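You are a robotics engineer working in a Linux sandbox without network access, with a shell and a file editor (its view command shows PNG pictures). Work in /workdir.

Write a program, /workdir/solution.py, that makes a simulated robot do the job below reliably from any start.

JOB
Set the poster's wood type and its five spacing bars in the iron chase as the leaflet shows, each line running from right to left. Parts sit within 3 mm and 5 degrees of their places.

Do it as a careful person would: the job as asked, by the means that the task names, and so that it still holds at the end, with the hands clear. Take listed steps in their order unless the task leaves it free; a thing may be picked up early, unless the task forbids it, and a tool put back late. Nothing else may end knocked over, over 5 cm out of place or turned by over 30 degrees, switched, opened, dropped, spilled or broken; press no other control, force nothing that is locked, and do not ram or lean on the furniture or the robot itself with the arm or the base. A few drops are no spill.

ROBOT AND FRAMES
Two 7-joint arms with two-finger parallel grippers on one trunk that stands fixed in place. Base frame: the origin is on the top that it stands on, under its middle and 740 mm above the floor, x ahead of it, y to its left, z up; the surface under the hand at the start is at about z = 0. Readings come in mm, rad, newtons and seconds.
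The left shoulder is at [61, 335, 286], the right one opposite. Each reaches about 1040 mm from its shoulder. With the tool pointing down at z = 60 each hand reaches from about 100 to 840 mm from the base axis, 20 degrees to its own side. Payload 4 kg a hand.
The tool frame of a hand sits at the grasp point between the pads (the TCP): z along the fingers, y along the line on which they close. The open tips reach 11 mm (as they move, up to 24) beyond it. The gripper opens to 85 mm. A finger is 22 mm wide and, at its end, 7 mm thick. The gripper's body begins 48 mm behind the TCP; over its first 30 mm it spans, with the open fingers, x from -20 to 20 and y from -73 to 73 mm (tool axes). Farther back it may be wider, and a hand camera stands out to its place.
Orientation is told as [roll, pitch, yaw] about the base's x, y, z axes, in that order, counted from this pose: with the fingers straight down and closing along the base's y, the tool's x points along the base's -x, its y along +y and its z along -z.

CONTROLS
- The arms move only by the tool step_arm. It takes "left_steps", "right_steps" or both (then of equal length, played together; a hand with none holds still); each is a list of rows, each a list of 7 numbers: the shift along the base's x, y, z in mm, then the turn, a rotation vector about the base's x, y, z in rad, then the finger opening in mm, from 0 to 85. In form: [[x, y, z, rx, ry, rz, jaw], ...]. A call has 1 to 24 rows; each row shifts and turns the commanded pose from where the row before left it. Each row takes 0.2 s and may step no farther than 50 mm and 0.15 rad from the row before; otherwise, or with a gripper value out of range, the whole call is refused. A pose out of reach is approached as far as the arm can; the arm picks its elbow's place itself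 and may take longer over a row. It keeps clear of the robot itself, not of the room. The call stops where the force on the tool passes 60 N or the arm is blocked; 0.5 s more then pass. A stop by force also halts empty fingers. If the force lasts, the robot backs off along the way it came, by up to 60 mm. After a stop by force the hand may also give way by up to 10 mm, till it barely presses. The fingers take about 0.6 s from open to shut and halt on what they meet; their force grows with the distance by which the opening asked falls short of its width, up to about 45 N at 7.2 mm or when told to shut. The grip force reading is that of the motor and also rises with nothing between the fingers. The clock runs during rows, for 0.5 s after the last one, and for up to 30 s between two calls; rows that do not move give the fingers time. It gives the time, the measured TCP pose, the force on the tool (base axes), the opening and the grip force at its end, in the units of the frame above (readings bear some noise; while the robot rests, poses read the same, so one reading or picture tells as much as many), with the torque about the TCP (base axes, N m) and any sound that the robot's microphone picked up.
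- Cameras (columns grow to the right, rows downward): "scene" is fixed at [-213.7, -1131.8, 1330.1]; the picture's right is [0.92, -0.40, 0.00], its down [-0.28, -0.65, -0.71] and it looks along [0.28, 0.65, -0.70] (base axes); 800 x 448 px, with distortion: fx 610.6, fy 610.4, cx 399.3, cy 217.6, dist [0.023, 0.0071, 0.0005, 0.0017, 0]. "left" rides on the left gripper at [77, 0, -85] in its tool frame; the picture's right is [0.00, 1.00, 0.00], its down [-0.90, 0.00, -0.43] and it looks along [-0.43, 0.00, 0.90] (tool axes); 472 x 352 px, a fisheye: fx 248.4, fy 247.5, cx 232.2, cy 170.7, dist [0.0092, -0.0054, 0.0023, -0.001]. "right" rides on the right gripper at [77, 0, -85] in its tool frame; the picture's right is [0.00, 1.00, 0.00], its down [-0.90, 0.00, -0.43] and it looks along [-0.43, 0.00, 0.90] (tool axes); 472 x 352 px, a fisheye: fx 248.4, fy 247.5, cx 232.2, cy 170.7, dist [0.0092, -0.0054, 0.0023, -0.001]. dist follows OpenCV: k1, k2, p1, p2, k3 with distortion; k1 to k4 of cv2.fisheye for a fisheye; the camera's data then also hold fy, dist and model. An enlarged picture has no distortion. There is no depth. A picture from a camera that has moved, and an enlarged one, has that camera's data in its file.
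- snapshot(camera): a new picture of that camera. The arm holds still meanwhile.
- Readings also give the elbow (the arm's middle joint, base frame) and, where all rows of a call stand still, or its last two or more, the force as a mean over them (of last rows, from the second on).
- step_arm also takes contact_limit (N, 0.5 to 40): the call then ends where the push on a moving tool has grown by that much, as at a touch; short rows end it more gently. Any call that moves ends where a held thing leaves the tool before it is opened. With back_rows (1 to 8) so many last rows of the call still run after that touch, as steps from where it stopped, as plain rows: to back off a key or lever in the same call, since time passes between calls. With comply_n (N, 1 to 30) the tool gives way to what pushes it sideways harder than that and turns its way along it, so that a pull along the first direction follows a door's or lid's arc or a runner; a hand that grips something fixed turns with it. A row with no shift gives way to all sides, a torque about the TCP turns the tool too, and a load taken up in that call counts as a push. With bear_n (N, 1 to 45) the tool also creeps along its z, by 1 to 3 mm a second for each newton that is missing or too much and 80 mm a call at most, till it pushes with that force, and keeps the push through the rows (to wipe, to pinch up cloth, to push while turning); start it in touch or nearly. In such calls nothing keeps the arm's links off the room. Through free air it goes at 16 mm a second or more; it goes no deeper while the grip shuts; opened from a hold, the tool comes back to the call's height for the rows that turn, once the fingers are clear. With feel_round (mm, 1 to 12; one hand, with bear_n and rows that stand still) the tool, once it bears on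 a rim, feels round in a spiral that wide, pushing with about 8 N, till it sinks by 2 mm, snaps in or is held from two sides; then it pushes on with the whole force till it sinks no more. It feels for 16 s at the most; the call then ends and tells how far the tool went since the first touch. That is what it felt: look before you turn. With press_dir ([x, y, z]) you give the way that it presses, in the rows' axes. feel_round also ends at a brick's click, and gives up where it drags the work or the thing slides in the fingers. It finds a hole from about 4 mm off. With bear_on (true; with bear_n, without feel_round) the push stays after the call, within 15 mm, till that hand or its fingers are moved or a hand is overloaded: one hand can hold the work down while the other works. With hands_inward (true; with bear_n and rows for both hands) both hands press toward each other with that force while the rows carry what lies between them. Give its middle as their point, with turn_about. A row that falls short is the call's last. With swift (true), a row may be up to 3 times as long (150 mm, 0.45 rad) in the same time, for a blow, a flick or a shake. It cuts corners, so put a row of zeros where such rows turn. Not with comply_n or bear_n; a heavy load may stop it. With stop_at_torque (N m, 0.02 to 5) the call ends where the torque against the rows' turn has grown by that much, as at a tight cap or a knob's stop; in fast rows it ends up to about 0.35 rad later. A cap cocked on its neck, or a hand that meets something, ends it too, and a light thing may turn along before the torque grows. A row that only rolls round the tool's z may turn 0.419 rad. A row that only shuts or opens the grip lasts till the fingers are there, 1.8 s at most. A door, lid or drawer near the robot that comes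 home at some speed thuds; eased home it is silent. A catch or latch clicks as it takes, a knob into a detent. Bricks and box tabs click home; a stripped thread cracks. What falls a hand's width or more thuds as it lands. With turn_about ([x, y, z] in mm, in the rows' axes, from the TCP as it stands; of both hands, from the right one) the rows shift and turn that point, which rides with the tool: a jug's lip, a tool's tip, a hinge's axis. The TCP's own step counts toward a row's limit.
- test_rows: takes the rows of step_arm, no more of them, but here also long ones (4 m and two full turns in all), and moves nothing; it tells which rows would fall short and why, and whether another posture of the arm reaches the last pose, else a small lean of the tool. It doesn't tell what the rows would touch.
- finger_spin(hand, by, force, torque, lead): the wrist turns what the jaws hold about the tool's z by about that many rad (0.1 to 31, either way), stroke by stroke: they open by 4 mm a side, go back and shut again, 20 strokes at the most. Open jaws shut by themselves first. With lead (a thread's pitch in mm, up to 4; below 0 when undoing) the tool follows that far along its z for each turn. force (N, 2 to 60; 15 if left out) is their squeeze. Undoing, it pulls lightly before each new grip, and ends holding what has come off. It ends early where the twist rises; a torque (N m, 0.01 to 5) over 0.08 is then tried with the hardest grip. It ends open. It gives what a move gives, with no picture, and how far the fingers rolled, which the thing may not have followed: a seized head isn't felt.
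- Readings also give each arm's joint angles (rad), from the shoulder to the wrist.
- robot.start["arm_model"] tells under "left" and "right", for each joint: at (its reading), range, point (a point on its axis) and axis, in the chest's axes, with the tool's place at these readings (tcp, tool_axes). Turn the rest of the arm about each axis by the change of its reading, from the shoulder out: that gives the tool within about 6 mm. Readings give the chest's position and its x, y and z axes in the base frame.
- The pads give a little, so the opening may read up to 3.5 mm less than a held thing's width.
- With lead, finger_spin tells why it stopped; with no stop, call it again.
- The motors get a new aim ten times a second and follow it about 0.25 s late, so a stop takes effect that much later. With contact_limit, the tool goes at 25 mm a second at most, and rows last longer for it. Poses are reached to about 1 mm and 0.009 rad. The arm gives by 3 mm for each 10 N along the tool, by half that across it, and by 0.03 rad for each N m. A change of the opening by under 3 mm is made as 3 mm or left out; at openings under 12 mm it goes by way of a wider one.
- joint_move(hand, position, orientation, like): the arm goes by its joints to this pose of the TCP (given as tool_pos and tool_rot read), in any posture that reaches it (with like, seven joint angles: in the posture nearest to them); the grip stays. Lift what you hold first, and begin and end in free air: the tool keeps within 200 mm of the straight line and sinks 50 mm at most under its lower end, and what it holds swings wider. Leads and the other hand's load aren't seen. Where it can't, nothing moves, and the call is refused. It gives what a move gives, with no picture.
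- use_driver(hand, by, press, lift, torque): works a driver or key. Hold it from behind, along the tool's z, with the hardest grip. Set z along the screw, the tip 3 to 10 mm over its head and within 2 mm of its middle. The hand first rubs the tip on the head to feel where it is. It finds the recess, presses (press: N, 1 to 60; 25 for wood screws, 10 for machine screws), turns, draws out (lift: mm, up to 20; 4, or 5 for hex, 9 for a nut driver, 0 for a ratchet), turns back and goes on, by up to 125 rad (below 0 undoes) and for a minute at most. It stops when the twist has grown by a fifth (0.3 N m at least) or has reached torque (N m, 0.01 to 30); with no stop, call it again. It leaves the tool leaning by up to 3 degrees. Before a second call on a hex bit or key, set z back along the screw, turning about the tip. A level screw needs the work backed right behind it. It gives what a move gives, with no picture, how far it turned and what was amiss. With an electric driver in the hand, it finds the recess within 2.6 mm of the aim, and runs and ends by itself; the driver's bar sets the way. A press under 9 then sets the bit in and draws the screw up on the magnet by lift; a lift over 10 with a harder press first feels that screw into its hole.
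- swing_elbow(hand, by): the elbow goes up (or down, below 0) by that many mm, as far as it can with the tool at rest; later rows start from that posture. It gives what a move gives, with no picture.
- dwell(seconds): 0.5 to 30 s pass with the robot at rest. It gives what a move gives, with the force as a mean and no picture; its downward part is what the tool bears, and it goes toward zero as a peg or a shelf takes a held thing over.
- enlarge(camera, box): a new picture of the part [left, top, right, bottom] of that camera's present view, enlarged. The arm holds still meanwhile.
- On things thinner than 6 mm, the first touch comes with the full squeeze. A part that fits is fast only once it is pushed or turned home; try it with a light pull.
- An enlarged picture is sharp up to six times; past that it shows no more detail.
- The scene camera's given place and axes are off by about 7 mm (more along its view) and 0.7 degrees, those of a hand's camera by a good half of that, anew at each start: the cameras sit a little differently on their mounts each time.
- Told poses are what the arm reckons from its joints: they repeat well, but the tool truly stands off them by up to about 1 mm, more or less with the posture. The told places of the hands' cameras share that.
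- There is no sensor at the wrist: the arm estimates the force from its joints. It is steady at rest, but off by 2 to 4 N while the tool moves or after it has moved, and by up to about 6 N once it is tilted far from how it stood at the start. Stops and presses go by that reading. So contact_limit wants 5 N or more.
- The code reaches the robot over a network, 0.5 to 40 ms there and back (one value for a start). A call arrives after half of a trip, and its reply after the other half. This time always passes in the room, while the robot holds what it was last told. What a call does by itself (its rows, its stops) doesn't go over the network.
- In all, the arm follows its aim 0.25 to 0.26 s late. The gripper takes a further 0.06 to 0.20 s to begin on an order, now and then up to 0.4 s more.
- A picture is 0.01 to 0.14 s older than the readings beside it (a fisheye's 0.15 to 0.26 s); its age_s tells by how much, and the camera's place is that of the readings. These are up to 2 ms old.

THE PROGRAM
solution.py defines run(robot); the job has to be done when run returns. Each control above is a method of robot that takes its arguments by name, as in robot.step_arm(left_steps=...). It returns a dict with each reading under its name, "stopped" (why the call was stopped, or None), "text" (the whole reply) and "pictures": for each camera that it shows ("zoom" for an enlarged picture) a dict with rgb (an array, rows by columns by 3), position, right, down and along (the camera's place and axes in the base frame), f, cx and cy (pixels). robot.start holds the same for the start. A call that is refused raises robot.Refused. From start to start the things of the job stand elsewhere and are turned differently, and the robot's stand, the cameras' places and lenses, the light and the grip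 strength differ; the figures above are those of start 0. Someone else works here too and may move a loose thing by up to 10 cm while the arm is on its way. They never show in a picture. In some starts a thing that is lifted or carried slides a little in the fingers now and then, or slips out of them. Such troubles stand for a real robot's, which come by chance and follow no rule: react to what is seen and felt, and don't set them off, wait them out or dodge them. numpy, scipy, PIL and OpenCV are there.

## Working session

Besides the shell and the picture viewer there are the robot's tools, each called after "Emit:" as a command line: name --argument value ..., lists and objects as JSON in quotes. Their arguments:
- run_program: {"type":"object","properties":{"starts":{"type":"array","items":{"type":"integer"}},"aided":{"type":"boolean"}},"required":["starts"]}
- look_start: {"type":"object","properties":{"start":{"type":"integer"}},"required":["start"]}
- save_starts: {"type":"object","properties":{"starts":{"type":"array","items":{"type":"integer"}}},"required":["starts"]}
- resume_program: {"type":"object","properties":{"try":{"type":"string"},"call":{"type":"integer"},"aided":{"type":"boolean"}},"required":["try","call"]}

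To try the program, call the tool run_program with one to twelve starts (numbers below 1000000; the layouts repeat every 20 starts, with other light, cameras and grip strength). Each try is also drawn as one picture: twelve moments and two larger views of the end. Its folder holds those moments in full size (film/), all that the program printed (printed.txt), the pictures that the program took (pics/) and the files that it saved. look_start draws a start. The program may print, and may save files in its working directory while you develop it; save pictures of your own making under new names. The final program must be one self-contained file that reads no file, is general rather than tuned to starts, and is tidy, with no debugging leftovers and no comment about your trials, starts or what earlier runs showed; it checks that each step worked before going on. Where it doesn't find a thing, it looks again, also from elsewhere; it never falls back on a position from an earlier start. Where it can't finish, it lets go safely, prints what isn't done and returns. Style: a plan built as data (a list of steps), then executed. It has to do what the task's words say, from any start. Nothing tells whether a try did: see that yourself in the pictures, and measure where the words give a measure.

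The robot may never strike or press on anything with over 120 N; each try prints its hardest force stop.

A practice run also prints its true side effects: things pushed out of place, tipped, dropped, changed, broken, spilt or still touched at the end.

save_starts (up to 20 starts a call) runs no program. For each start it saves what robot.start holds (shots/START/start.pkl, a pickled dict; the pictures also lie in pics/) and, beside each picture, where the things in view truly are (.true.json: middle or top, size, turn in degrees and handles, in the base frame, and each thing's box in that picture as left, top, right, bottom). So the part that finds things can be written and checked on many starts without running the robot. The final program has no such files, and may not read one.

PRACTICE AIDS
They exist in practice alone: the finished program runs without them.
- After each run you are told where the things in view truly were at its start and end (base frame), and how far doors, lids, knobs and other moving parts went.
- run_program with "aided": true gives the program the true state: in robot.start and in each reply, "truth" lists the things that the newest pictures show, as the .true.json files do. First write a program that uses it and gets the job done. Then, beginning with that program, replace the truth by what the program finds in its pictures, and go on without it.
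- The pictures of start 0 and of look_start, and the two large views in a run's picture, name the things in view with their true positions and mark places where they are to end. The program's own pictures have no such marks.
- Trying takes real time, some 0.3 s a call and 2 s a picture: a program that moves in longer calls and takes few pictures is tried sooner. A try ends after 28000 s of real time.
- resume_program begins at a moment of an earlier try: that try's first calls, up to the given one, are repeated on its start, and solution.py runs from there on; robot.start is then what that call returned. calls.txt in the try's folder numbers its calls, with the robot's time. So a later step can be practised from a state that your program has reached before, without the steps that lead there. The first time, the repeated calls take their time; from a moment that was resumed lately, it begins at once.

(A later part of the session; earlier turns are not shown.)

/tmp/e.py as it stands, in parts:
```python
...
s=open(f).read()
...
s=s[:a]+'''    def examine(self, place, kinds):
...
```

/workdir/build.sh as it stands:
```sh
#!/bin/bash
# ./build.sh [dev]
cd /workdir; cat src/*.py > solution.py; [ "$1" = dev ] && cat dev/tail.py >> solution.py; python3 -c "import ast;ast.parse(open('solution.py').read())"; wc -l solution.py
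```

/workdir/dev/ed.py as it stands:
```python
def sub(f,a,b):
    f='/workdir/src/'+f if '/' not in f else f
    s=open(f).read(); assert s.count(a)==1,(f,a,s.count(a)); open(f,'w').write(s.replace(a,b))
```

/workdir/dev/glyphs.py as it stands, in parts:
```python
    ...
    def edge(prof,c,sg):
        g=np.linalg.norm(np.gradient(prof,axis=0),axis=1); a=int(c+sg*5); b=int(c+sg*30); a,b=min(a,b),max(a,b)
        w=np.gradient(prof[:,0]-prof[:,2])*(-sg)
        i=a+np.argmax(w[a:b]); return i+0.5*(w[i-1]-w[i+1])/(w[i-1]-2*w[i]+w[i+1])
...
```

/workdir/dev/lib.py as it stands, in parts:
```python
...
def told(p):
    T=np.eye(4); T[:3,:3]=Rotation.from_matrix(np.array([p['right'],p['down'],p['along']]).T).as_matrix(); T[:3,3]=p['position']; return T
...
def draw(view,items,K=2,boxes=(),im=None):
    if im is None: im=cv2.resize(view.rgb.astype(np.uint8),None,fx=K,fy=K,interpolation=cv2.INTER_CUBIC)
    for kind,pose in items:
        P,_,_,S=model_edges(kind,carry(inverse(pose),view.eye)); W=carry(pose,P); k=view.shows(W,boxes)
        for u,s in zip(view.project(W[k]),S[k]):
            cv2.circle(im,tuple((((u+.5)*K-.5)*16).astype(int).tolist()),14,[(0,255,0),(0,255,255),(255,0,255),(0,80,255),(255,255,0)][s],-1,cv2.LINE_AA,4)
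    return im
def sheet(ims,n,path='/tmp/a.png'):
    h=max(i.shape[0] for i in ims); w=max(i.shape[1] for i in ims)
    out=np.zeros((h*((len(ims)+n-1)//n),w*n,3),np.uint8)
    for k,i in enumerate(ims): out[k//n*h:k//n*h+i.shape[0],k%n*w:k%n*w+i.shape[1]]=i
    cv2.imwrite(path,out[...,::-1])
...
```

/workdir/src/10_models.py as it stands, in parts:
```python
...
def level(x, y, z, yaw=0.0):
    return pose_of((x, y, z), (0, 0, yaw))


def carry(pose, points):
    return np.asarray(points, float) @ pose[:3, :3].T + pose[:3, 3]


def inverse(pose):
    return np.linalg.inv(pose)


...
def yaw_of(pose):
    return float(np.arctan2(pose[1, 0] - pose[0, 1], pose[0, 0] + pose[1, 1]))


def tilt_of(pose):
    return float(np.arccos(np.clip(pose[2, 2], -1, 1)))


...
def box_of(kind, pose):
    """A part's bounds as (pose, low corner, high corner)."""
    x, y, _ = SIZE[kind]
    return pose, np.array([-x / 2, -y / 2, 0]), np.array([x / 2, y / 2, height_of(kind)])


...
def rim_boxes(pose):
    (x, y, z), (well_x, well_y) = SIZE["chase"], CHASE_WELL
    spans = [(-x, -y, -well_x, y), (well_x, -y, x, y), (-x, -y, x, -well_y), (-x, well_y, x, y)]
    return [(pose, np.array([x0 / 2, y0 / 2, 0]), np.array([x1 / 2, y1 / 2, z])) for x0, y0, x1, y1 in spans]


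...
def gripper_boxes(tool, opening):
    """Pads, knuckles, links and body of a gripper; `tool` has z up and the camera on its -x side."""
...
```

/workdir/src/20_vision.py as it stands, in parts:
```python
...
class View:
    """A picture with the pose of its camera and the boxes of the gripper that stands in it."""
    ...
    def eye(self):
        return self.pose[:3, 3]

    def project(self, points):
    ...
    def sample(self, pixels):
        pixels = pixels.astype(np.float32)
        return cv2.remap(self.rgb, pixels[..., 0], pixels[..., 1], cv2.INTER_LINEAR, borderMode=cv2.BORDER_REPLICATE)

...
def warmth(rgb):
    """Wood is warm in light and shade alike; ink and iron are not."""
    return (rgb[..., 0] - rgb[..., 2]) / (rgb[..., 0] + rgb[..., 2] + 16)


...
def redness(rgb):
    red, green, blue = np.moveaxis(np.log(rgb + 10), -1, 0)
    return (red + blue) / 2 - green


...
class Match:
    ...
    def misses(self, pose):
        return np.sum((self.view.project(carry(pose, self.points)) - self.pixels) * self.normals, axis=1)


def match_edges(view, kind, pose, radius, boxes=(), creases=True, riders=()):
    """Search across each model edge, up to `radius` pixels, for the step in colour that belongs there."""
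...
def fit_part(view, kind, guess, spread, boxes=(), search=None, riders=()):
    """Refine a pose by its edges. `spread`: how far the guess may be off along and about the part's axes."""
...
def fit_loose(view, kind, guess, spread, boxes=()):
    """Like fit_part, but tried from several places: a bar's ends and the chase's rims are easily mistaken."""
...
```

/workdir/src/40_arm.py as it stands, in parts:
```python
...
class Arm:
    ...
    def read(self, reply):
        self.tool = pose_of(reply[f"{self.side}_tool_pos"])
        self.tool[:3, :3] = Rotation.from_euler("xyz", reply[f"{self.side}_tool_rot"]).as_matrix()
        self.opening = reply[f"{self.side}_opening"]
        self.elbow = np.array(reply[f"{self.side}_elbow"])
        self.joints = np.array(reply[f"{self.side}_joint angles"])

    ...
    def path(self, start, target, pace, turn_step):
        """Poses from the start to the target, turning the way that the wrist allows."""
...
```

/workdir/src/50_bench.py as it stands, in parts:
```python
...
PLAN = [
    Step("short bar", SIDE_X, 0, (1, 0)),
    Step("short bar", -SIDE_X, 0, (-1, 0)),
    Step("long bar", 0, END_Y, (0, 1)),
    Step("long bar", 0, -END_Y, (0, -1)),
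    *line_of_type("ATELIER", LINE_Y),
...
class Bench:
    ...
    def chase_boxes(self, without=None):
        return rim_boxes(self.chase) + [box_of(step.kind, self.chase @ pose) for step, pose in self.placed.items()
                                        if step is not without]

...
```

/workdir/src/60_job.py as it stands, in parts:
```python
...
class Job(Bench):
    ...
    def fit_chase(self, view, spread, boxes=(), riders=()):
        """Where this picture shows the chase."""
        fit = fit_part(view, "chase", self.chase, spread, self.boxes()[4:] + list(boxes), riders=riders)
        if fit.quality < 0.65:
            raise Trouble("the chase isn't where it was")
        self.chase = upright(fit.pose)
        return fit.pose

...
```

View /tmp/ends.png

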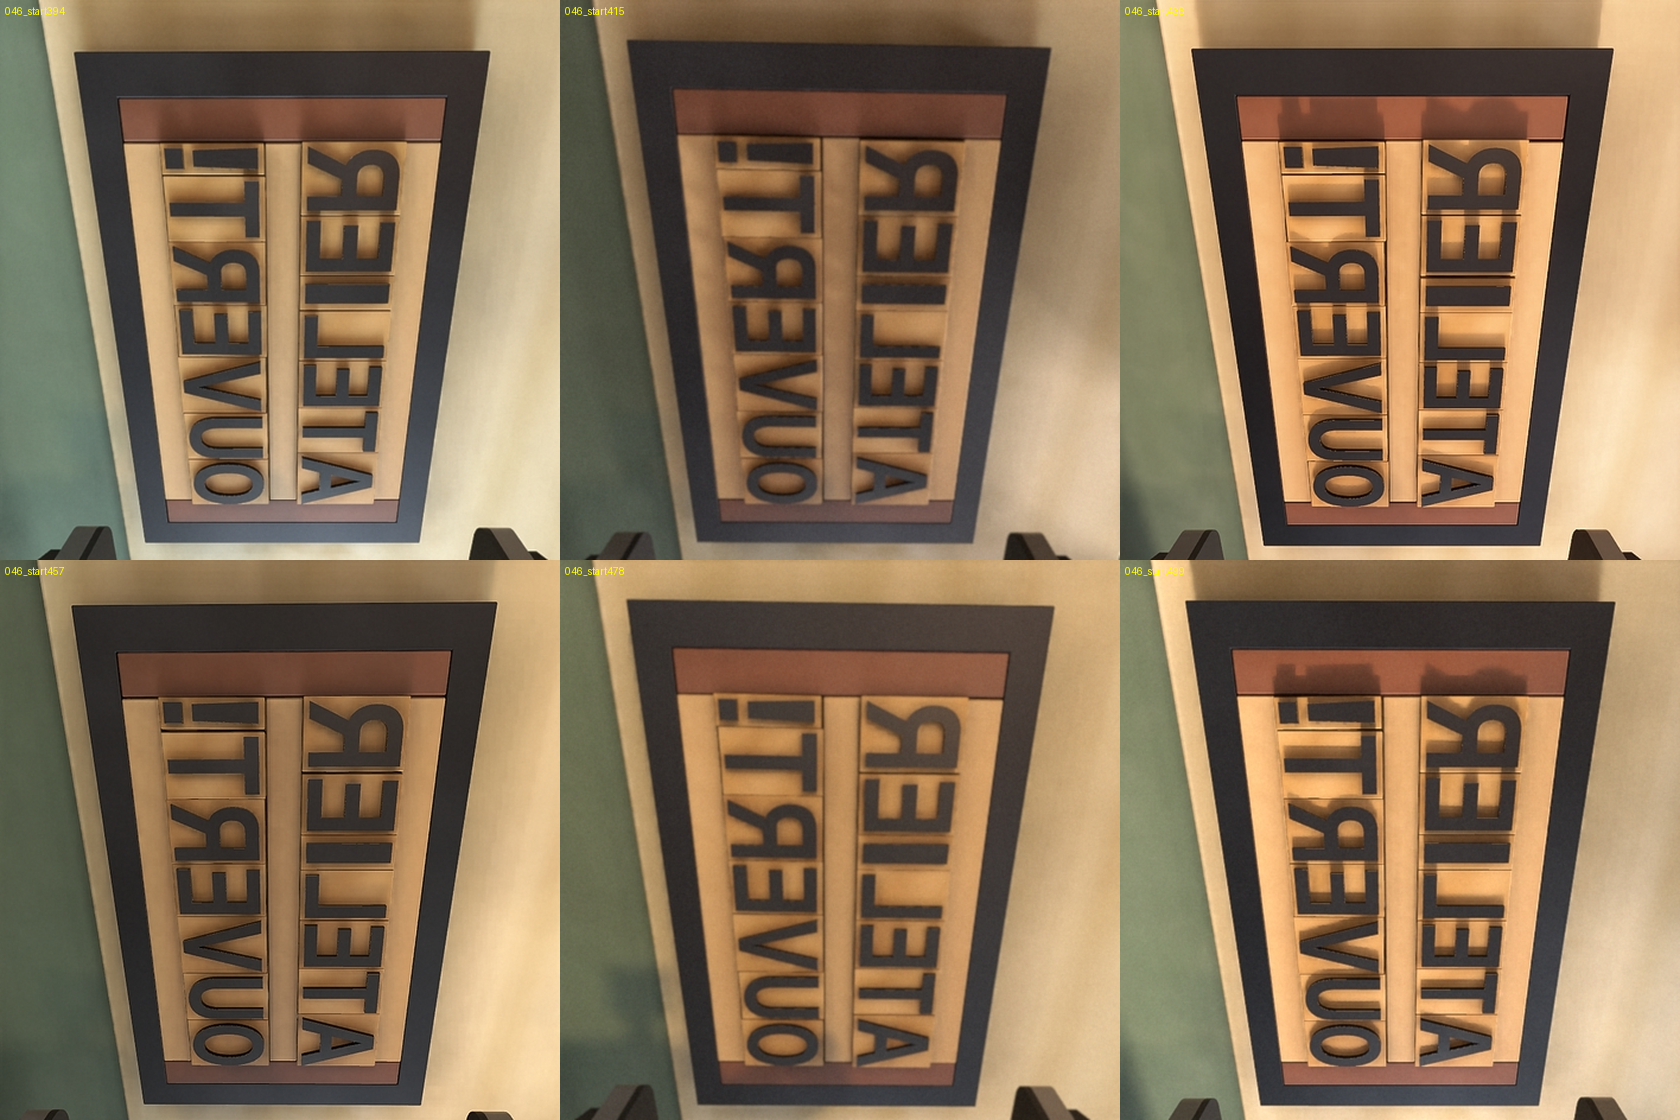

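```bash
cd /workdir && cat dev/lib.py | head -60; cat runs/046_start415/pics/$(ls runs/046_start415/pics | grep zoom.json | tail -1); grep -n "wooden\|redness\|warmth" src/*.py; grep -n "class Shot" -A32 src/40_arm.py; grep -n "def chase_boxes" -A10 src/50_bench.py;  grep -n "def boxes" -A10 src/50_bench.py
```

```text
import pickle, json, sys, glob, os
for f in sorted(x[:-3] for x in os.listdir('/workdir/src') if x.endswith('.py')): exec(compile(open(f'/workdir/src/{f}.py').read(),f,'exec'))
np.set_printoptions(suppress=True,precision=2,linewidth=170)
def told(p):
    T=np.eye(4); T[:3,:3]=Rotation.from_matrix(np.array([p['right'],p['down'],p['along']]).T).as_matrix(); T[:3,3]=p['position']; return T
def toolpose(l):
    T=np.eye(4); T[:3,:3]=Rotation.from_euler('xyz',l['rot']).as_matrix(); T[:3,3]=l['pos']; return T
def draw(view,items,K=2,boxes=(),im=None):
    if im is None: im=cv2.resize(view.rgb.astype(np.uint8),None,fx=K,fy=K,interpolation=cv2.INTER_CUBIC)
    for kind,pose in items:
        P,_,_,S=model_edges(kind,carry(inverse(pose),view.eye)); W=carry(pose,P); k=view.shows(W,boxes)
        for u,s in zip(view.project(W[k]),S[k]):
            cv2.circle(im,tuple((((u+.5)*K-.5)*16).astype(int).tolist()),14,[(0,255,0),(0,255,255),(255,0,255),(0,80,255),(255,255,0)][s],-1,cv2.LINE_AA,4)
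    return im
def sheet(ims,n,path='/tmp/a.png'):
    h=max(i.shape[0] for i in ims); w=max(i.shape[1] for i in ims)
    out=np.zeros((h*((len(ims)+n-1)//n),w*n,3),np.uint8)
    for k,i in enumerate(ims): out[k//n*h:k//n*h+i.shape[0],k%n*w:k%n*w+i.shape[1]]=i
    cv2.imwrite(path,out[...,::-1])
class Run:
    def __init__(self,d):
        self.d=d if os.path.isdir(d) else glob.glob(f'/workdir/runs/{d}*')[0]
        D=pickle.load(open(self.d+'/dev.pkl','rb')); self.shots,self.fits=D['shots'],D['fits']
        self.files=[f for f in sorted(glob.glob(self.d+'/pics/*.png'),key=lambda f:int(os.path.basename(f).split('_')[0])) if not os.path.basename(f).startswith('000')]
    def view(self,i,mount=None):
        s=self.shots[i]; p=dict(s['picture']); p['rgb']=cv2.imread(self.files[i])[...,::-1]
        return View(p,s['tool']@(s['mount'] if mount is None else mount),gripper_boxes(s['tool'],s['opening']))
    def mount(self,side): return [s['mount'] for s in self.shots if s['side']==side][-1]
    def show(self,ids,K=1,n=4,path='/tmp/a.png'):
        ims=[]
        for i in ids:
            v=self.view(i); im=cv2.resize(v.rgb.astype(np.uint8),None,fx=K,fy=K,interpolation=cv2.INTER_CUBIC)
            for f in self.fits:
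                if f['shot']==i: im=draw(v,[(f['kind'],f['pose'])],K,f['boxes'],im)
            cv2.putText(im,str(i),(4,18),0,.6,(255,255,255),2); ims.append(im)
        sheet(ims,n,path)
TRUE=[("short bar",285,296),("short bar",285,-152),("long bar",385,128),("long bar",433,128),("long bar",180,-272),("L",250,-217),("A",250,-285),("V",250,-353),("O",327,-217),("T",327,-285),("R",327,-353),("E",404,-217),("I",404,-285),("R",250,363),("E",250,431),("E",327,363),("T",327,431),("U",404,363),("!",404,431)]
def survey_views(R,n=6): return [R.view(i,R.mount(R.shots[i]['side'])) for i in range(n)]
{"position": [256.8, 193.2, 280.4], "right": [1.0, 0.0095, 0.0039], "down": [0.0069, -0.902, 0.4317], "along": [0.0077, -0.4316, -0.902], "f": 418.7, "cx": 237.5, "cy": 366.1, "age_s": 0.232}src/20_vision.py:51:def warmth(rgb):
src/20_vision.py:61:def redness(rgb):
src/20_vision.py:161:    warmer = warmth(inner) - warmth(outer)
src/20_vision.py:164:    wooden = np.clip((warmth(inner) - 0.06) / 0.08, 0, 1)
src/20_vision.py:167:        stands_out = np.maximum(stands_out, (redness(inner) - redness(outer)) / 0.06)
src/20_vision.py:170:                      wooden * np.clip(0.3 + stands_out, 0, 1)],
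src/20_vision.py:171:                     0.6 if kind == "chase" else 0.6 * wooden).clip(0, 1)
src/30_detect.py:112:    for kind, feature in (("short bar", redness(top.rgb)), ("long bar", woodiness(top.rgb))):
src/35_stray.py:57:        self.wood = np.clip((warmth(view.rgb) - 0.08) / 0.1, 0, 1)
44:class Shot:
45-    """A picture and the state of the arm that took it."""
46-    arm: "Arm"
47-    picture: dict
48-    tool: np.ndarray
49-    opening: float
50-
51-    def view(self):
52-        return View(self.picture, self.tool @ self.arm.mount, gripper_boxes(self.tool, self.opening))
53-
54-
55-class Arm:
56-    """One arm. Its tool pose is as the robot tells it: z up along the fingers, y the closing line."""
57-
58-    def __init__(self, robot, side):
59-        self.robot, self.side = robot, side
60-        start = robot.start
61-        self.read(start)
62-        self.shoulder = (np.array(start["chest position"])
63-                         + np.array(start["arm_model"][side]["point"][1]) @ np.array(start["chest axes"]))
64-        self.lens = start["pictures"][side]
65-        self.mount = inverse(self.tool) @ camera_pose(self.lens)
66-        self.aim, self.jaw = self.tool.copy(), OPEN
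67-        self.holding = None         # the grip by which it holds a part
68-        self.lost = None            # a part that slipped out, as it was then
69-        self.cramped = False
70-
71-    def read(self, reply):
72-        self.tool = pose_of(reply[f"{self.side}_tool_pos"])
73-        self.tool[:3, :3] = Rotation.from_euler("xyz", reply[f"{self.side}_tool_rot"]).as_matrix()
74-        self.opening = reply[f"{self.side}_opening"]
75-        self.elbow = np.array(reply[f"{self.side}_elbow"])
76-        self.joints = np.array(reply[f"{self.side}_joint angles"])
99:    def chase_boxes(self, without=None):
100-        return rim_boxes(self.chase) + [box_of(step.kind, self.chase @ pose) for step, pose in self.placed.items()
101-                                        if step is not without]
102-
103-    def boxes(self, without=None):
104-        return self.chase_boxes() + [part.box for part in self.loose if part is not without]
105-
106-    def solids(self, without=None):
107-        """All boxes, with the chase's floor, the board and the bench top under them."""
108-        _, low, high = box_of("chase", self.chase)
109-        return self.boxes(without) + [(self.chase, low, np.r_[high[:2], CHASE_FLOOR]), self.ground.box,
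103:    def boxes(self, without=None):
104-        return self.chase_boxes() + [part.box for part in self.loose if part is not without]
105-
106-    def solids(self, without=None):
107-        """All boxes, with the chase's floor, the board and the bench top under them."""
108-        _, low, high = box_of("chase", self.chase)
109-        return self.boxes(without) + [(self.chase, low, np.r_[high[:2], CHASE_FLOOR]), self.ground.box,
110-                                      (self.ground.pose, np.array([-900, -600, -30]), np.array([900, 600, 0]))]
111-
112-    @contextmanager
113-    def ignoring(self, part):
```

```bash
cd /workdir && cat > dev/barcol.py <<'EOF'
# colour of the right-hand short bar, the rim and the floor in the inspection views of the clean runs
exec(open('/workdir/dev/lib.py').read())
from multiprocessing import Pool
def inspections(r):
    fs=sorted(glob.glob(r+'/pics/*_zoom.png'), key=lambda s:int(s.split('/')[-1].split('_')[0]))
    out=[]
    for f in fs[14:]:
        p=json.load(open(f[:-4]+'.json'))
        if abs(p['position'][2]-282)<14 and abs(p['position'][0]-260)<20 and abs(abs(p['position'][1]-128)-70)<20 and p['f']<520:
            p['rgb']=cv2.imread(f)[...,::-1]; out.append((f,View(p,told(p))))
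    return out
def one(r):
    rows=[]
    for f,v in inspections(r)[:9]:
        fit=fit_loose(v,'chase',level(260,128,12,-np.pi/2),(6,6,6,0.012,0.012,0.02))
        ch=fit.pose
        col=lambda x,z: v.sample(v.project(carry(ch,np.array([[(x,y,z) for y in np.linspace(-45,45,19)]],float))))[0]
        bar,rim=col(102,21),col(117,21)
        b=fit_part(v,'short bar',ch@level(100.3,0,5),(2,2,.1,.001,.001,.03),rim_boxes(ch))
        rows.append((os.path.basename(f),fit.quality,b.quality,warmth(bar).min(),redness(bar).min(),warmth(rim).max(),redness(rim).max(),bar.mean(0),rim.mean(0)))
    return r,rows
if __name__=='__main__':
    runs=[r for p in sys.argv[1:] for r in sorted(glob.glob(f'/workdir/runs/{p}*'))]
    with Pool(6) as P:
        for r,rows in P.map(one,runs):
            if not rows: print(r,'none'); continue
            w=min(rows,key=lambda x:x[2])
            print(r.split('/')[-1],len(rows),w[0],'chase %.2f bar %.2f | bar warm %.3f red %.3f | rim warm %.3f red %.3f'%w[1:7],w[7].round(),w[8].round())
EOF
OMP_NUM_THREADS=1 python3 dev/barcol.py 044 045 046 043 033 040 034
```

```text
044_start100 9 319_zoom.png chase 0.95 bar 0.83 | bar warm 0.199 red 0.084 | rim warm -0.043 red 0.043 [109.  76.  67.] [55. 57. 62.]
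044_start121 9 271_zoom.png chase 0.94 bar 0.76 | bar warm 0.082 red -0.055 | rim warm 0.109 red 0.016 [117.  90.  79.] [69. 71. 73.]
044_start142 9 217_zoom.png chase 0.95 bar 0.80 | bar warm 0.207 red 0.098 | rim warm -0.004 red 0.052 [114.  78.  67.] [60. 59. 63.]
044_start163 9 223_zoom.png chase 0.93 bar 0.79 | bar warm 0.108 red -0.034 | rim warm 0.183 red 0.020 [100.  75.  64.] [61. 60. 60.]
044_start184 9 218_zoom.png chase 0.95 bar 0.80 | bar warm 0.096 red -0.014 | rim warm 0.165 red 0.052 [100.  72.  61.] [54. 52. 53.]
044_start205 9 319_zoom.png chase 0.94 bar 0.73 | bar warm 0.032 red -0.059 | rim warm 0.136 red 0.002 [103.  82.  71.] [56. 60. 63.]
045_start226 9 240_zoom.png chase 0.95 bar 0.84 | bar warm 0.200 red 0.083 | rim warm -0.036 red 0.025 [103.  72.  62.] [51. 53. 57.]
045_start247 9 323_zoom.png chase 0.96 bar 0.80 | bar warm 0.104 red -0.042 | rim warm 0.118 red 0.035 [94. 66. 57.] [48. 49. 51.]
045_start268 9 317_zoom.png chase 1.00 bar 0.69 | bar warm 0.060 red 0.060 | rim warm -0.140 red 0.011 [84. 69. 68.] [45. 54. 65.]
045_start289 9 244_zoom.png chase 0.95 bar 0.76 | bar warm 0.235 red 0.079 | rim warm -0.007 red 0.020 [118.  81.  67.] [60. 60. 63.]
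045_start310 9 250_zoom.png chase 0.95 bar 0.80 | bar warm 0.121 red 0.052 | rim warm -0.047 red 0.016 [132. 104.  96.] [84. 89. 95.]
045_start331 9 326_zoom.png chase 1.00 bar 0.89 | bar warm 0.198 red 0.049 | rim warm -0.039 red 0.023 [100.  69.  57.] [43. 46. 49.]
045_start352 9 326_zoom.png chase 0.95 bar 0.80 | bar warm 0.233 red 0.075 | rim warm -0.008 red 0.039 [103.  69.  57.] [43. 44. 47.]
045_start373 9 316_zoom.png chase 0.78 bar 0.77 | bar warm 0.201 red 0.070 | rim warm -0.046 red 0.045 [91. 62. 52.] [39. 41. 45.]
046_start394 9 245_zoom.png chase 0.95 bar 0.81 | bar warm 0.126 red 0.074 | rim warm -0.043 red 0.027 [145. 114. 107.] [ 95.  99. 107.]
046_start415 9 282_zoom.png chase 0.95 bar 0.05 | bar warm 0.002 red 0.056 | rim warm -0.166 red 0.008 [92. 83. 87.] [59. 71. 87.]
046_start436 9 290_zoom.png chase 0.94 bar 0.73 | bar warm 0.300 red 0.125 | rim warm 0.007 red 0.059 [133.  79.  63.] [53. 50. 53.]
046_start457 9 306_zoom.png chase 0.96 bar 0.84 | bar warm 0.172 red 0.077 | rim warm -0.033 red 0.023 [98. 71. 63.] [55. 57. 61.]
046_start478 9 335_zoom.png chase 0.94 bar 0.78 | bar warm 0.126 red -0.068 | rim warm 0.196 red 0.016 [97. 71. 58.] [50. 50. 50.]
046_start499 9 309_zoom.png chase 0.96 bar 0.83 | bar warm 0.234 red 0.118 | rim warm 0.046 red 0.038 [149.  99.  85.] [64. 67. 74.]
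043_start51 9 319_zoom.png chase 0.94 bar 0.77 | bar warm 0.254 red 0.074 | rim warm 0.011 red 0.022 [106.  70.  56.] [49. 49. 50.]
043_start52 9 236_zoom.png chase 0.95 bar 0.78 | bar warm 0.102 red 0.016 | rim warm 0.090 red 0.042 [109.  76.  67.] [55. 56. 60.]
043_start53 9 332_zoom.png chase 0.94 bar 0.74 | bar warm 0.184 red 0.078 | rim warm -0.042 red 0.042 [111.  79.  70.] [60. 62. 68.]
043_start54 9 400_zoom.png chase 0.95 bar 0.82 | bar warm 0.070 red 0.026 | rim warm 0.112 red 0.053 [91. 61. 51.] [44. 41. 41.]
043_start55 9 423_zoom.png chase 0.96 bar 0.89 | bar warm 0.109 red 0.068 | rim warm -0.068 red 0.031 [139. 109. 103.] [ 84.  90. 100.]
043_start56 9 338_zoom.png chase 0.94 bar 0.73 | bar warm 0.211 red 0.093 | rim warm -0.021 red 0.014 [125.  83.  69.] [60. 62. 65.]
043_start57 9 288_zoom.png chase 0.96 bar 0.83 | bar warm 0.216 red 0.099 | rim warm -0.020 red 0.040 [112.  75.  65.] [54. 54. 59.]
043_start58 9 399_zoom.png chase 0.94 bar 0.79 | bar warm 0.034 red -0.039 | rim warm 0.045 red 0.010 [84. 66. 60.] [48. 52. 57.]
033_start10 9 277_zoom.png chase 0.95 bar 0.83 | bar warm 0.245 red 0.094 | rim warm 0.019 red 0.040 [117.  76.  63.] [56. 54. 56.]
033_start11 9 080_zoom.png chase 1.00 bar 0.02 | bar warm 0.036 red -0.030 | rim warm -0.033 red 0.021 [12. 11. 10.] [61. 64. 68.]
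033_start12 9 241_zoom.png chase 0.96 bar 0.81 | bar warm 0.231 red 0.116 | rim warm -0.053 red 0.046 [169. 112.  96.] [78. 82. 91.]
033_start13 9 289_zoom.png chase 0.94 bar 0.78 | bar warm 0.046 red -0.048 | rim warm 0.052 red 0.017 [87. 68. 64.] [55. 59. 64.]
033_start14 9 297_zoom.png chase 0.94 bar 0.74 | bar warm 0.092 red 0.071 | rim warm -0.050 red 0.027 [125. 100.  96.] [82. 86. 95.]
033_start15 9 325_zoom.png chase 1.00 bar 0.63 | bar warm 0.056 red 0.065 | rim warm -0.106 red 0.019 [116.  98.  98.] [76. 85. 98.]
033_start16 9 080_zoom.png chase 1.00 bar 0.00 | bar warm 0.048 red -0.037 | rim warm -0.035 red 0.033 [4. 2. 2.] [64. 66. 71.]
033_start17 9 247_zoom.png chase 0.95 bar 0.82 | bar warm 0.146 red 0.062 | rim warm -0.047 red 0.015 [141. 109.  99.] [85. 91. 97.]
040_start35 9 325_zoom.png chase 0.95 bar 0.83 | bar warm 0.143 red 0.040 | rim warm 0.140 red 0.048 [110.  83.  78.] [62. 64. 70.]
040_start42 9 424_zoom.png chase 0.96 bar 0.84 | bar warm 0.174 red 0.116 | rim warm -0.062 red 0.053 [114.  77.  70.] [55. 57. 66.]
040_start43 9 255_zoom.png chase 0.93 bar 0.74 | bar warm 0.055 red -0.075 | rim warm 0.076 red -0.011 [104.  85.  78.] [65. 73. 77.]
040_start45 9 248_zoom.png chase 0.97 bar 0.88 | bar warm 0.178 red 0.086 | rim warm -0.031 red 0.032 [120.  87.  77.] [65. 67. 72.]
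040_start46 9 286_zoom.png chase 0.95 bar 0.00 | bar warm 0.234 red 0.073 | rim warm -0.008 red 0.018 [125.  85.  70.] [57. 58. 60.]
040_start47 9 420_zoom.png chase 0.94 bar 0.73 | bar warm 0.227 red 0.084 | rim warm -0.011 red 0.045 [122.  82.  68.] [59. 60. 63.]
034_start18 9 284_zoom.png chase 0.93 bar 0.78 | bar warm 0.035 red -0.025 | rim warm 0.049 red 0.028 [98. 77. 73.] [62. 65. 72.]
034_start19 9 466_zoom.png chase 1.00 bar 0.89 | bar warm 0.172 red 0.082 | rim warm 0.003 red 0.038 [119.  87.  78.] [76. 74. 78.]
034_start22 9 501_zoom.png chase 0.96 bar 0.83 | bar warm 0.111 red 0.083 | rim warm -0.063 red 0.042 [130. 102.  99.] [84. 88. 99.]
034_start24 9 331_zoom.png chase 0.94 bar 0.74 | bar warm 0.081 red -0.058 | rim warm 0.096 red 0.019 [117.  83.  67.] [53. 53. 54.]
034_start29 9 315_zoom.png chase 0.93 bar 0.72 | bar warm 0.128 red -0.031 | rim warm 0.130 red 0.022 [95. 71. 62.] [62. 61. 61.]
034_start32 9 331_zoom.png chase 0.96 bar 0.84 | bar warm 0.163 red 0.080 | rim warm -0.047 red 0.029 [112.  82.  74.] [61. 65. 71.]
034_start34 9 432_zoom.png chase 0.95 bar 0.88 | bar warm 0.182 red 0.110 | rim warm -0.037 red 0.054 [125.  86.  79.] [67. 67. 75.]
034_start35 9 211_zoom.png chase 1.00 bar 0.29 | bar warm 0.126 red 0.090 | rim warm 0.094 red 0.096 [108.  80.  75.] [81. 79. 86.]
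```

```bash
cd /workdir && cat > dev/fix373.py <<'EOF'
exec(open('/workdir/dev/lib.py').read())
r='/workdir/runs/045_start373/pics/'
def load(n):
    p=json.load(open(r+n+'.json')); p['rgb']=cv2.imread(r+n+'.png')[...,::-1]; return p
p0=load('000_left'); p=load('175_left')
mount=np.eye(4); mount[:3,3]=(-77,0,85)
mount[:3,:3]=Rotation.from_matrix(np.array([[0,1,0],[0.9028,0,0.43],[0.43,0,-0.9028]]).T).as_matrix()
tool=told(p)@inverse(mount)
print(tool[:3,3],yaw_of(tool),tilt_of(tool))
v=View(p,told(p),gripper_boxes(tool,15))
ch=fit_loose(v,'chase',level(260,128,12,-np.pi/2),(4,4,4,0.012,0.012,0.02)).pose
held=fit_loose(v,'long bar',level(tool[0,3],128,tool[2,3]-27,-np.pi/2),(3,3,3,.01,.01,.02)); print('held',held.quality,held.pose[:3,3])
best=max((fit_loose(v,'long bar',ch@level(x,y,0),(3,3,1,.003,.003,.04),[box_of('long bar',held.pose),box_of('chase',ch)]) for x in(-80,-60,-40) for y in (98,104,110)),key=lambda f:f.quality)
print('beside',best.quality,(inverse(ch)@best.pose)[:3,3])
riders=[('short bar',level(s*100.3,0,5)) for s in(1,-1)]
ims=[]
for g in (0,4,8,12,16):
    P,lo,hi=box_of('long bar',best.pose)
    boxes=[box_of('long bar',held.pose),(P,lo-(g,g,0),hi+(g,g,0))]+[box_of(k,ch@q) for k,q in riders]
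    f=fit_part(v,'chase',ch,(1.5,1.5,1,.003,.003,.008),boxes,riders=riders)
    print(g,round(f.quality,2),(inverse(ch)@f.pose)[:3,3])
    if g in(0,12): ims.append(draw(v,[('chase',f.pose)],2,boxes))
sheet(ims,2)
EOF
python3 dev/fix373.py
```

```text
[305.58 128.16  79.97] -1.5722838447201009 0.005584459693389942
held 1.0 [305.55 129.56  50.48]
beside 0.060997588293893 [-87.47 103.93  -0.26]
0 0.56 [-0.43 -0.01 -0.12]
4 0.56 [-0.43 -0.01 -0.12]
8 0.56 [-0.43 -0.01 -0.12]
12 0.56 [-0.43 -0.01 -0.12]
16 0.56 [-0.43 -0.01 -0.12]
```

View /tmp/a.png

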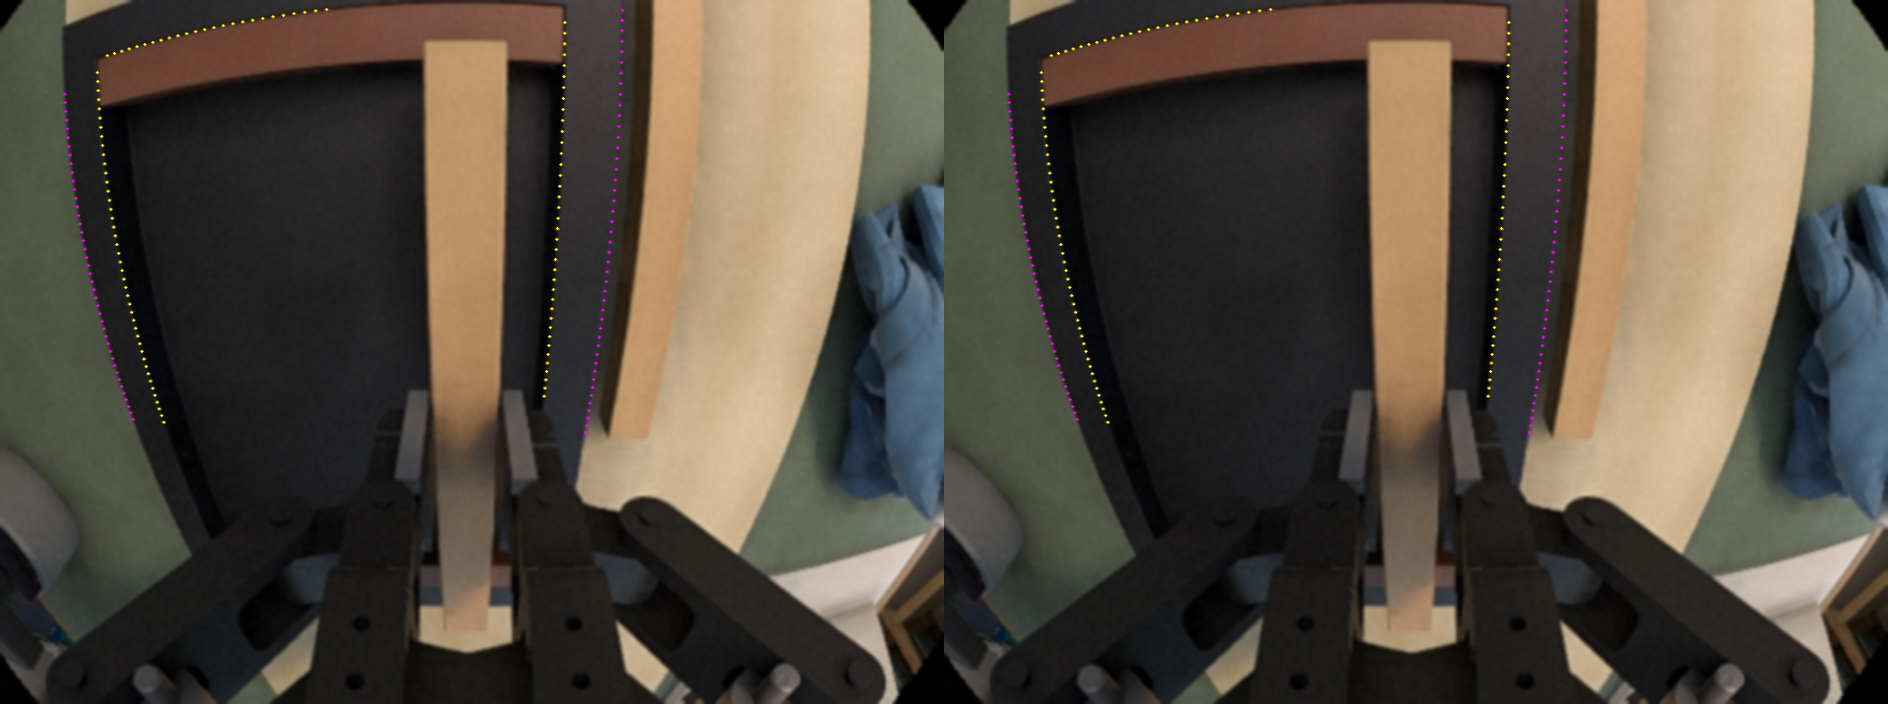

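```bash
cd /workdir && cp -r src dev/src_v1 && cat > dev/barq.py <<'EOF'
# short-bar quality where present / absent / displaced, for a given source folder
import sys, os, glob, json, pickle
src=sys.argv[1]
for f in sorted(x for x in os.listdir(src) if x.endswith('.py')): exec(compile(open(f'{src}/{f}').read(),f,'exec'))
from multiprocessing import Pool
def told(p):
    T=np.eye(4); T[:3,:3]=Rotation.from_matrix(np.array([p['right'],p['down'],p['along']]).T).as_matrix(); T[:3,3]=p['position']; return T
def one(r):
    fs=sorted(glob.glob(r+'/pics/*_zoom.png'), key=lambda s:int(s.split('/')[-1].split('_')[0]))
    present,absent,off,err=[],[],[],[]; n=0
    for i,f in enumerate(fs[6:],6):
        p=json.load(open(f[:-4]+'.json'))
        if not(abs(p['position'][2]-282)<14 and abs(p['position'][0]-260)<20 and abs(abs(p['position'][1]-128)-70)<20 and p['f']<520): continue
        n+=1
        if n>13: break
        p['rgb']=cv2.imread(f)[...,::-1]; v=View(p,told(p))
        ch=fit_loose(v,'chase',level(260,128,12,-np.pi/2),(6,6,6,0.012,0.012,0.02)).pose
        fit=lambda x:fit_part(v,'short bar',ch@level(x,0,5),(2,2,.1,.001,.001,.03),rim_boxes(ch))
        if i<14: absent+=[fit(100.3).quality,fit(-100.3).quality]
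        else:
            a=fit(100.3); present.append(a.quality); err.append((inverse(ch)@a.pose)[0,3]-100.3)
            if len(present)>1: b=fit(-100.3); present.append(b.quality); err.append((inverse(ch)@b.pose)[0,3]+100.3)
            off.append(fit(60).quality)
    return r.split('/')[-1],min(present),max(absent or [0]),max(off),np.abs(err).max()
with Pool(6) as P: R=P.map(one,[r for p in sys.argv[2:] for r in sorted(glob.glob(f'/workdir/runs/{p}*'))])
print('lowest present',[(r[0][4:],round(r[1],2)) for r in sorted(R,key=lambda r:r[1])[:6]])
print('highest absent',[(r[0][4:],round(r[2],2)) for r in sorted(R,key=lambda r:-r[2])[:4]])
print('highest elsewhere',[(r[0][4:],round(r[3],2)) for r in sorted(R,key=lambda r:-r[3])[:4]])
print('largest offset',[(r[0][4:],round(float(r[4]),2)) for r in sorted(R,key=lambda r:-r[4])[:4]])
EOF
python3 - <<'EOF'
import sys; sys.path.insert(0,'/workdir/dev')
from ed import sub
sub('/workdir/src/20_vision.py','''        stands_out = np.maximum(stands_out, (redness(inner) - redness(outer)) / 0.06)
''','''        stands_out = np.maximum(stands_out, (redness(inner) - redness(outer)) / 0.06)
        # Under a bluish glare its dark red isn't warm in itself, only against the iron beside it.
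        wooden = np.maximum(wooden, np.clip((warmer - 0.05) / 0.06, 0, 1) * (brighter > 0))
''')
sub('/workdir/src/60_job.py','''        """Where this picture shows the chase."""
        fit = fit_part(view, "chase", self.chase, spread, self.boxes()[4:] + list(boxes), riders=riders)
''','''        """Where this picture shows the chase. The shadow of a loose part close by hides the rim's edge."""
        shadows = [(pose, low - 16, high + 16) for pose, low, high in (part.box for part in self.loose)]
        fit = fit_part(view, "chase", self.chase, spread, [*self.chase_boxes()[4:], *shadows, *boxes], riders=riders)
''')
EOF
export OMP_NUM_THREADS=1; echo old; python3 dev/barq.py dev/src_v1 044 045 046 033_start14 033_start15; echo new; python3 dev/barq.py src 044 045 046 033_start14 033_start15
sed -i 's/^print(.beside.*/best=Fit(ch@level(-55,85.5+4+7.9,0),1)/; s/lo-(g,g,0),hi+(g,g,0)/lo-g,hi+g/; s/if g in(0,12)/if g in(0,16)/' dev/fix373.py; python3 dev/fix373.py
```

```text
old
lowest present [('start499', 0.0), ('start415', 0.05), ('start15', 0.62), ('start268', 0.69), ('start436', 0.73), ('start205', 0.73)]
highest absent [('start352', 0.53), ('start436', 0.51), ('start142', 0.47), ('start457', 0.42)]
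highest elsewhere [('start310', 0.37), ('start394', 0.36), ('start499', 0.36), ('start436', 0.36)]
largest offset [('start415', 1.07), ('start15', 0.91), ('start14', 0.87), ('start394', 0.86)]
new
lowest present [('start499', 0.01), ('start415', 0.53), ('start268', 0.73), ('start436', 0.73), ('start205', 0.74), ('start14', 0.75)]
highest absent [('start352', 0.53), ('start436', 0.51), ('start142', 0.47), ('start478', 0.45)]
highest elsewhere [('start310', 0.37), ('start394', 0.36), ('start499', 0.36), ('start121', 0.36)]
largest offset [('start499', 0.91), ('start436', 0.75), ('start14', 0.71), ('start163', 0.71)]
[305.58 128.16  79.97] -1.5722838447201009 0.005584459693389942
held 1.0 [305.55 129.56  50.48]
0 0.56 [-0.43 -0.01 -0.12]
4 0.56 [-0.43 -0.01 -0.12]
8 1.0 [-0.44  0.03 -0.08]
12 1.0 [-0.44  0.03 -0.08]
16 1.0 [-0.44  0.03 -0.08]
```

```bash
cd /workdir && cat > dev/fix415.py <<'EOF'
exec(open('/workdir/dev/barcol.py').read().split("def one")[0])
ims=[]
for f,v in inspections('/workdir/runs/046_start415')[:22]:
    ch=fit_loose(v,'chase',level(260,128,12,-np.pi/2),(6,6,6,0.012,0.012,0.02)).pose
    boxes=rim_boxes(ch)
    for s in PLAN[1:]:
        q=fit_part(v,s.kind,ch@s.slot,(1,1,.1,.001,.001,.02),rim_boxes(ch))
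        if q.quality>0.55: boxes.append(box_of(s.kind,ch@s.slot))
    b=fit_part(v,'short bar',ch@level(100.3,0,5),(2,2,.1,.001,.001,.03),boxes)
    print(os.path.basename(f)[:3],len(boxes)-4,round(b.quality,2),end=' | ')
    if b.quality<0.66 and len(ims)<3:
        m=match_edges(v,'short bar',b.pose,2.0,boxes)
        im=cv2.resize(v.rgb.astype(np.uint8),None,fx=3,fy=3,interpolation=cv2.INTER_CUBIC)
        for u,w,mi in zip(m.pixels,m.weights,m.misses(b.pose)):
            cv2.circle(im,tuple(((u+.5)*3).astype(int).tolist()),2,(0,255,0) if w>.3 and abs(mi)<1 else (255,0,0),-1)
        c=(v.project(b.pose[:3,3][None])[0]*3).astype(int)
        ims.append(im[max(c[1]-130,0):c[1]+130,max(c[0]-450,0):c[0]+450])
if ims: sheet(ims,1)
EOF
python3 dev/fix415.py
```

```text
099 0 1.0 | 128 1 1.0 | 163 2 0.72 | 186 2 1.0 | 216 2 1.0 | 282 3 0.82 | 305 3 1.0 | 336 4 0.67 | 360 4 0.99 | 388 5 0.77 | 411 5 1.0 | 439 6 0.76 | 461 6 1.0 | 490 7 0.72 | 513 7 0.99 | 536 8 1.0 | 561 9 0.99 | 585 10 0.99 | 618 11 0.7 | 642 11 0.99 | 664 12 1.0 | 687 13 0.83 | 
```

View /tmp/a.png

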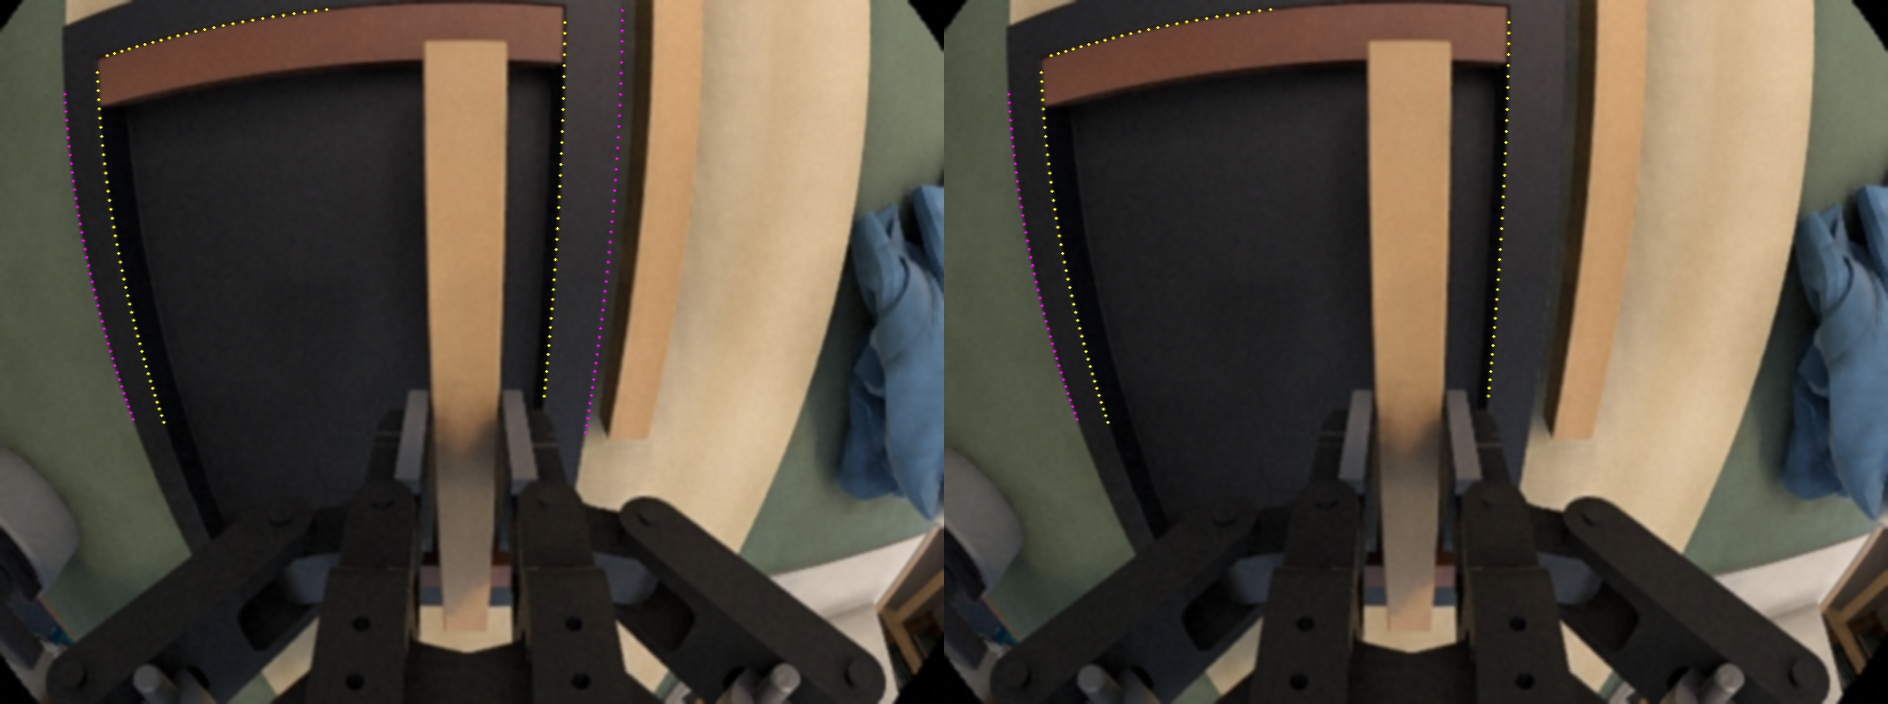

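```bash
cd /workdir && ./build.sh && awk 'length>120' solution.py | wc -l && diff dev/solution_final_v1.py solution.py; cp solution.py dev/solution_final_v2.py; md5sum solution.py
```

```text
1957 solution.py
0
327a328,329
>         # Under a bluish glare its dark red isn't warm in itself, only against the iron beside it.
>         wooden = np.maximum(wooden, np.clip((warmer - 0.05) / 0.06, 0, 1) * (brighter > 0))
1567,1568c1569,1571
<         """Where this picture shows the chase."""
<         fit = fit_part(view, "chase", self.chase, spread, self.boxes()[4:] + list(boxes), riders=riders)
---
>         """Where this picture shows the chase. The shadow of a loose part close by hides the rim's edge."""
>         shadows = [(pose, low - 16, high + 16) for pose, low, high in (part.box for part in self.loose)]
>         fit = fit_part(view, "chase", self.chase, spread, [*self.chase_boxes()[4:], *shadows, *boxes], riders=riders)
65085d82f1e80e4500e0eff1bcd4c0a2  solution.py
```

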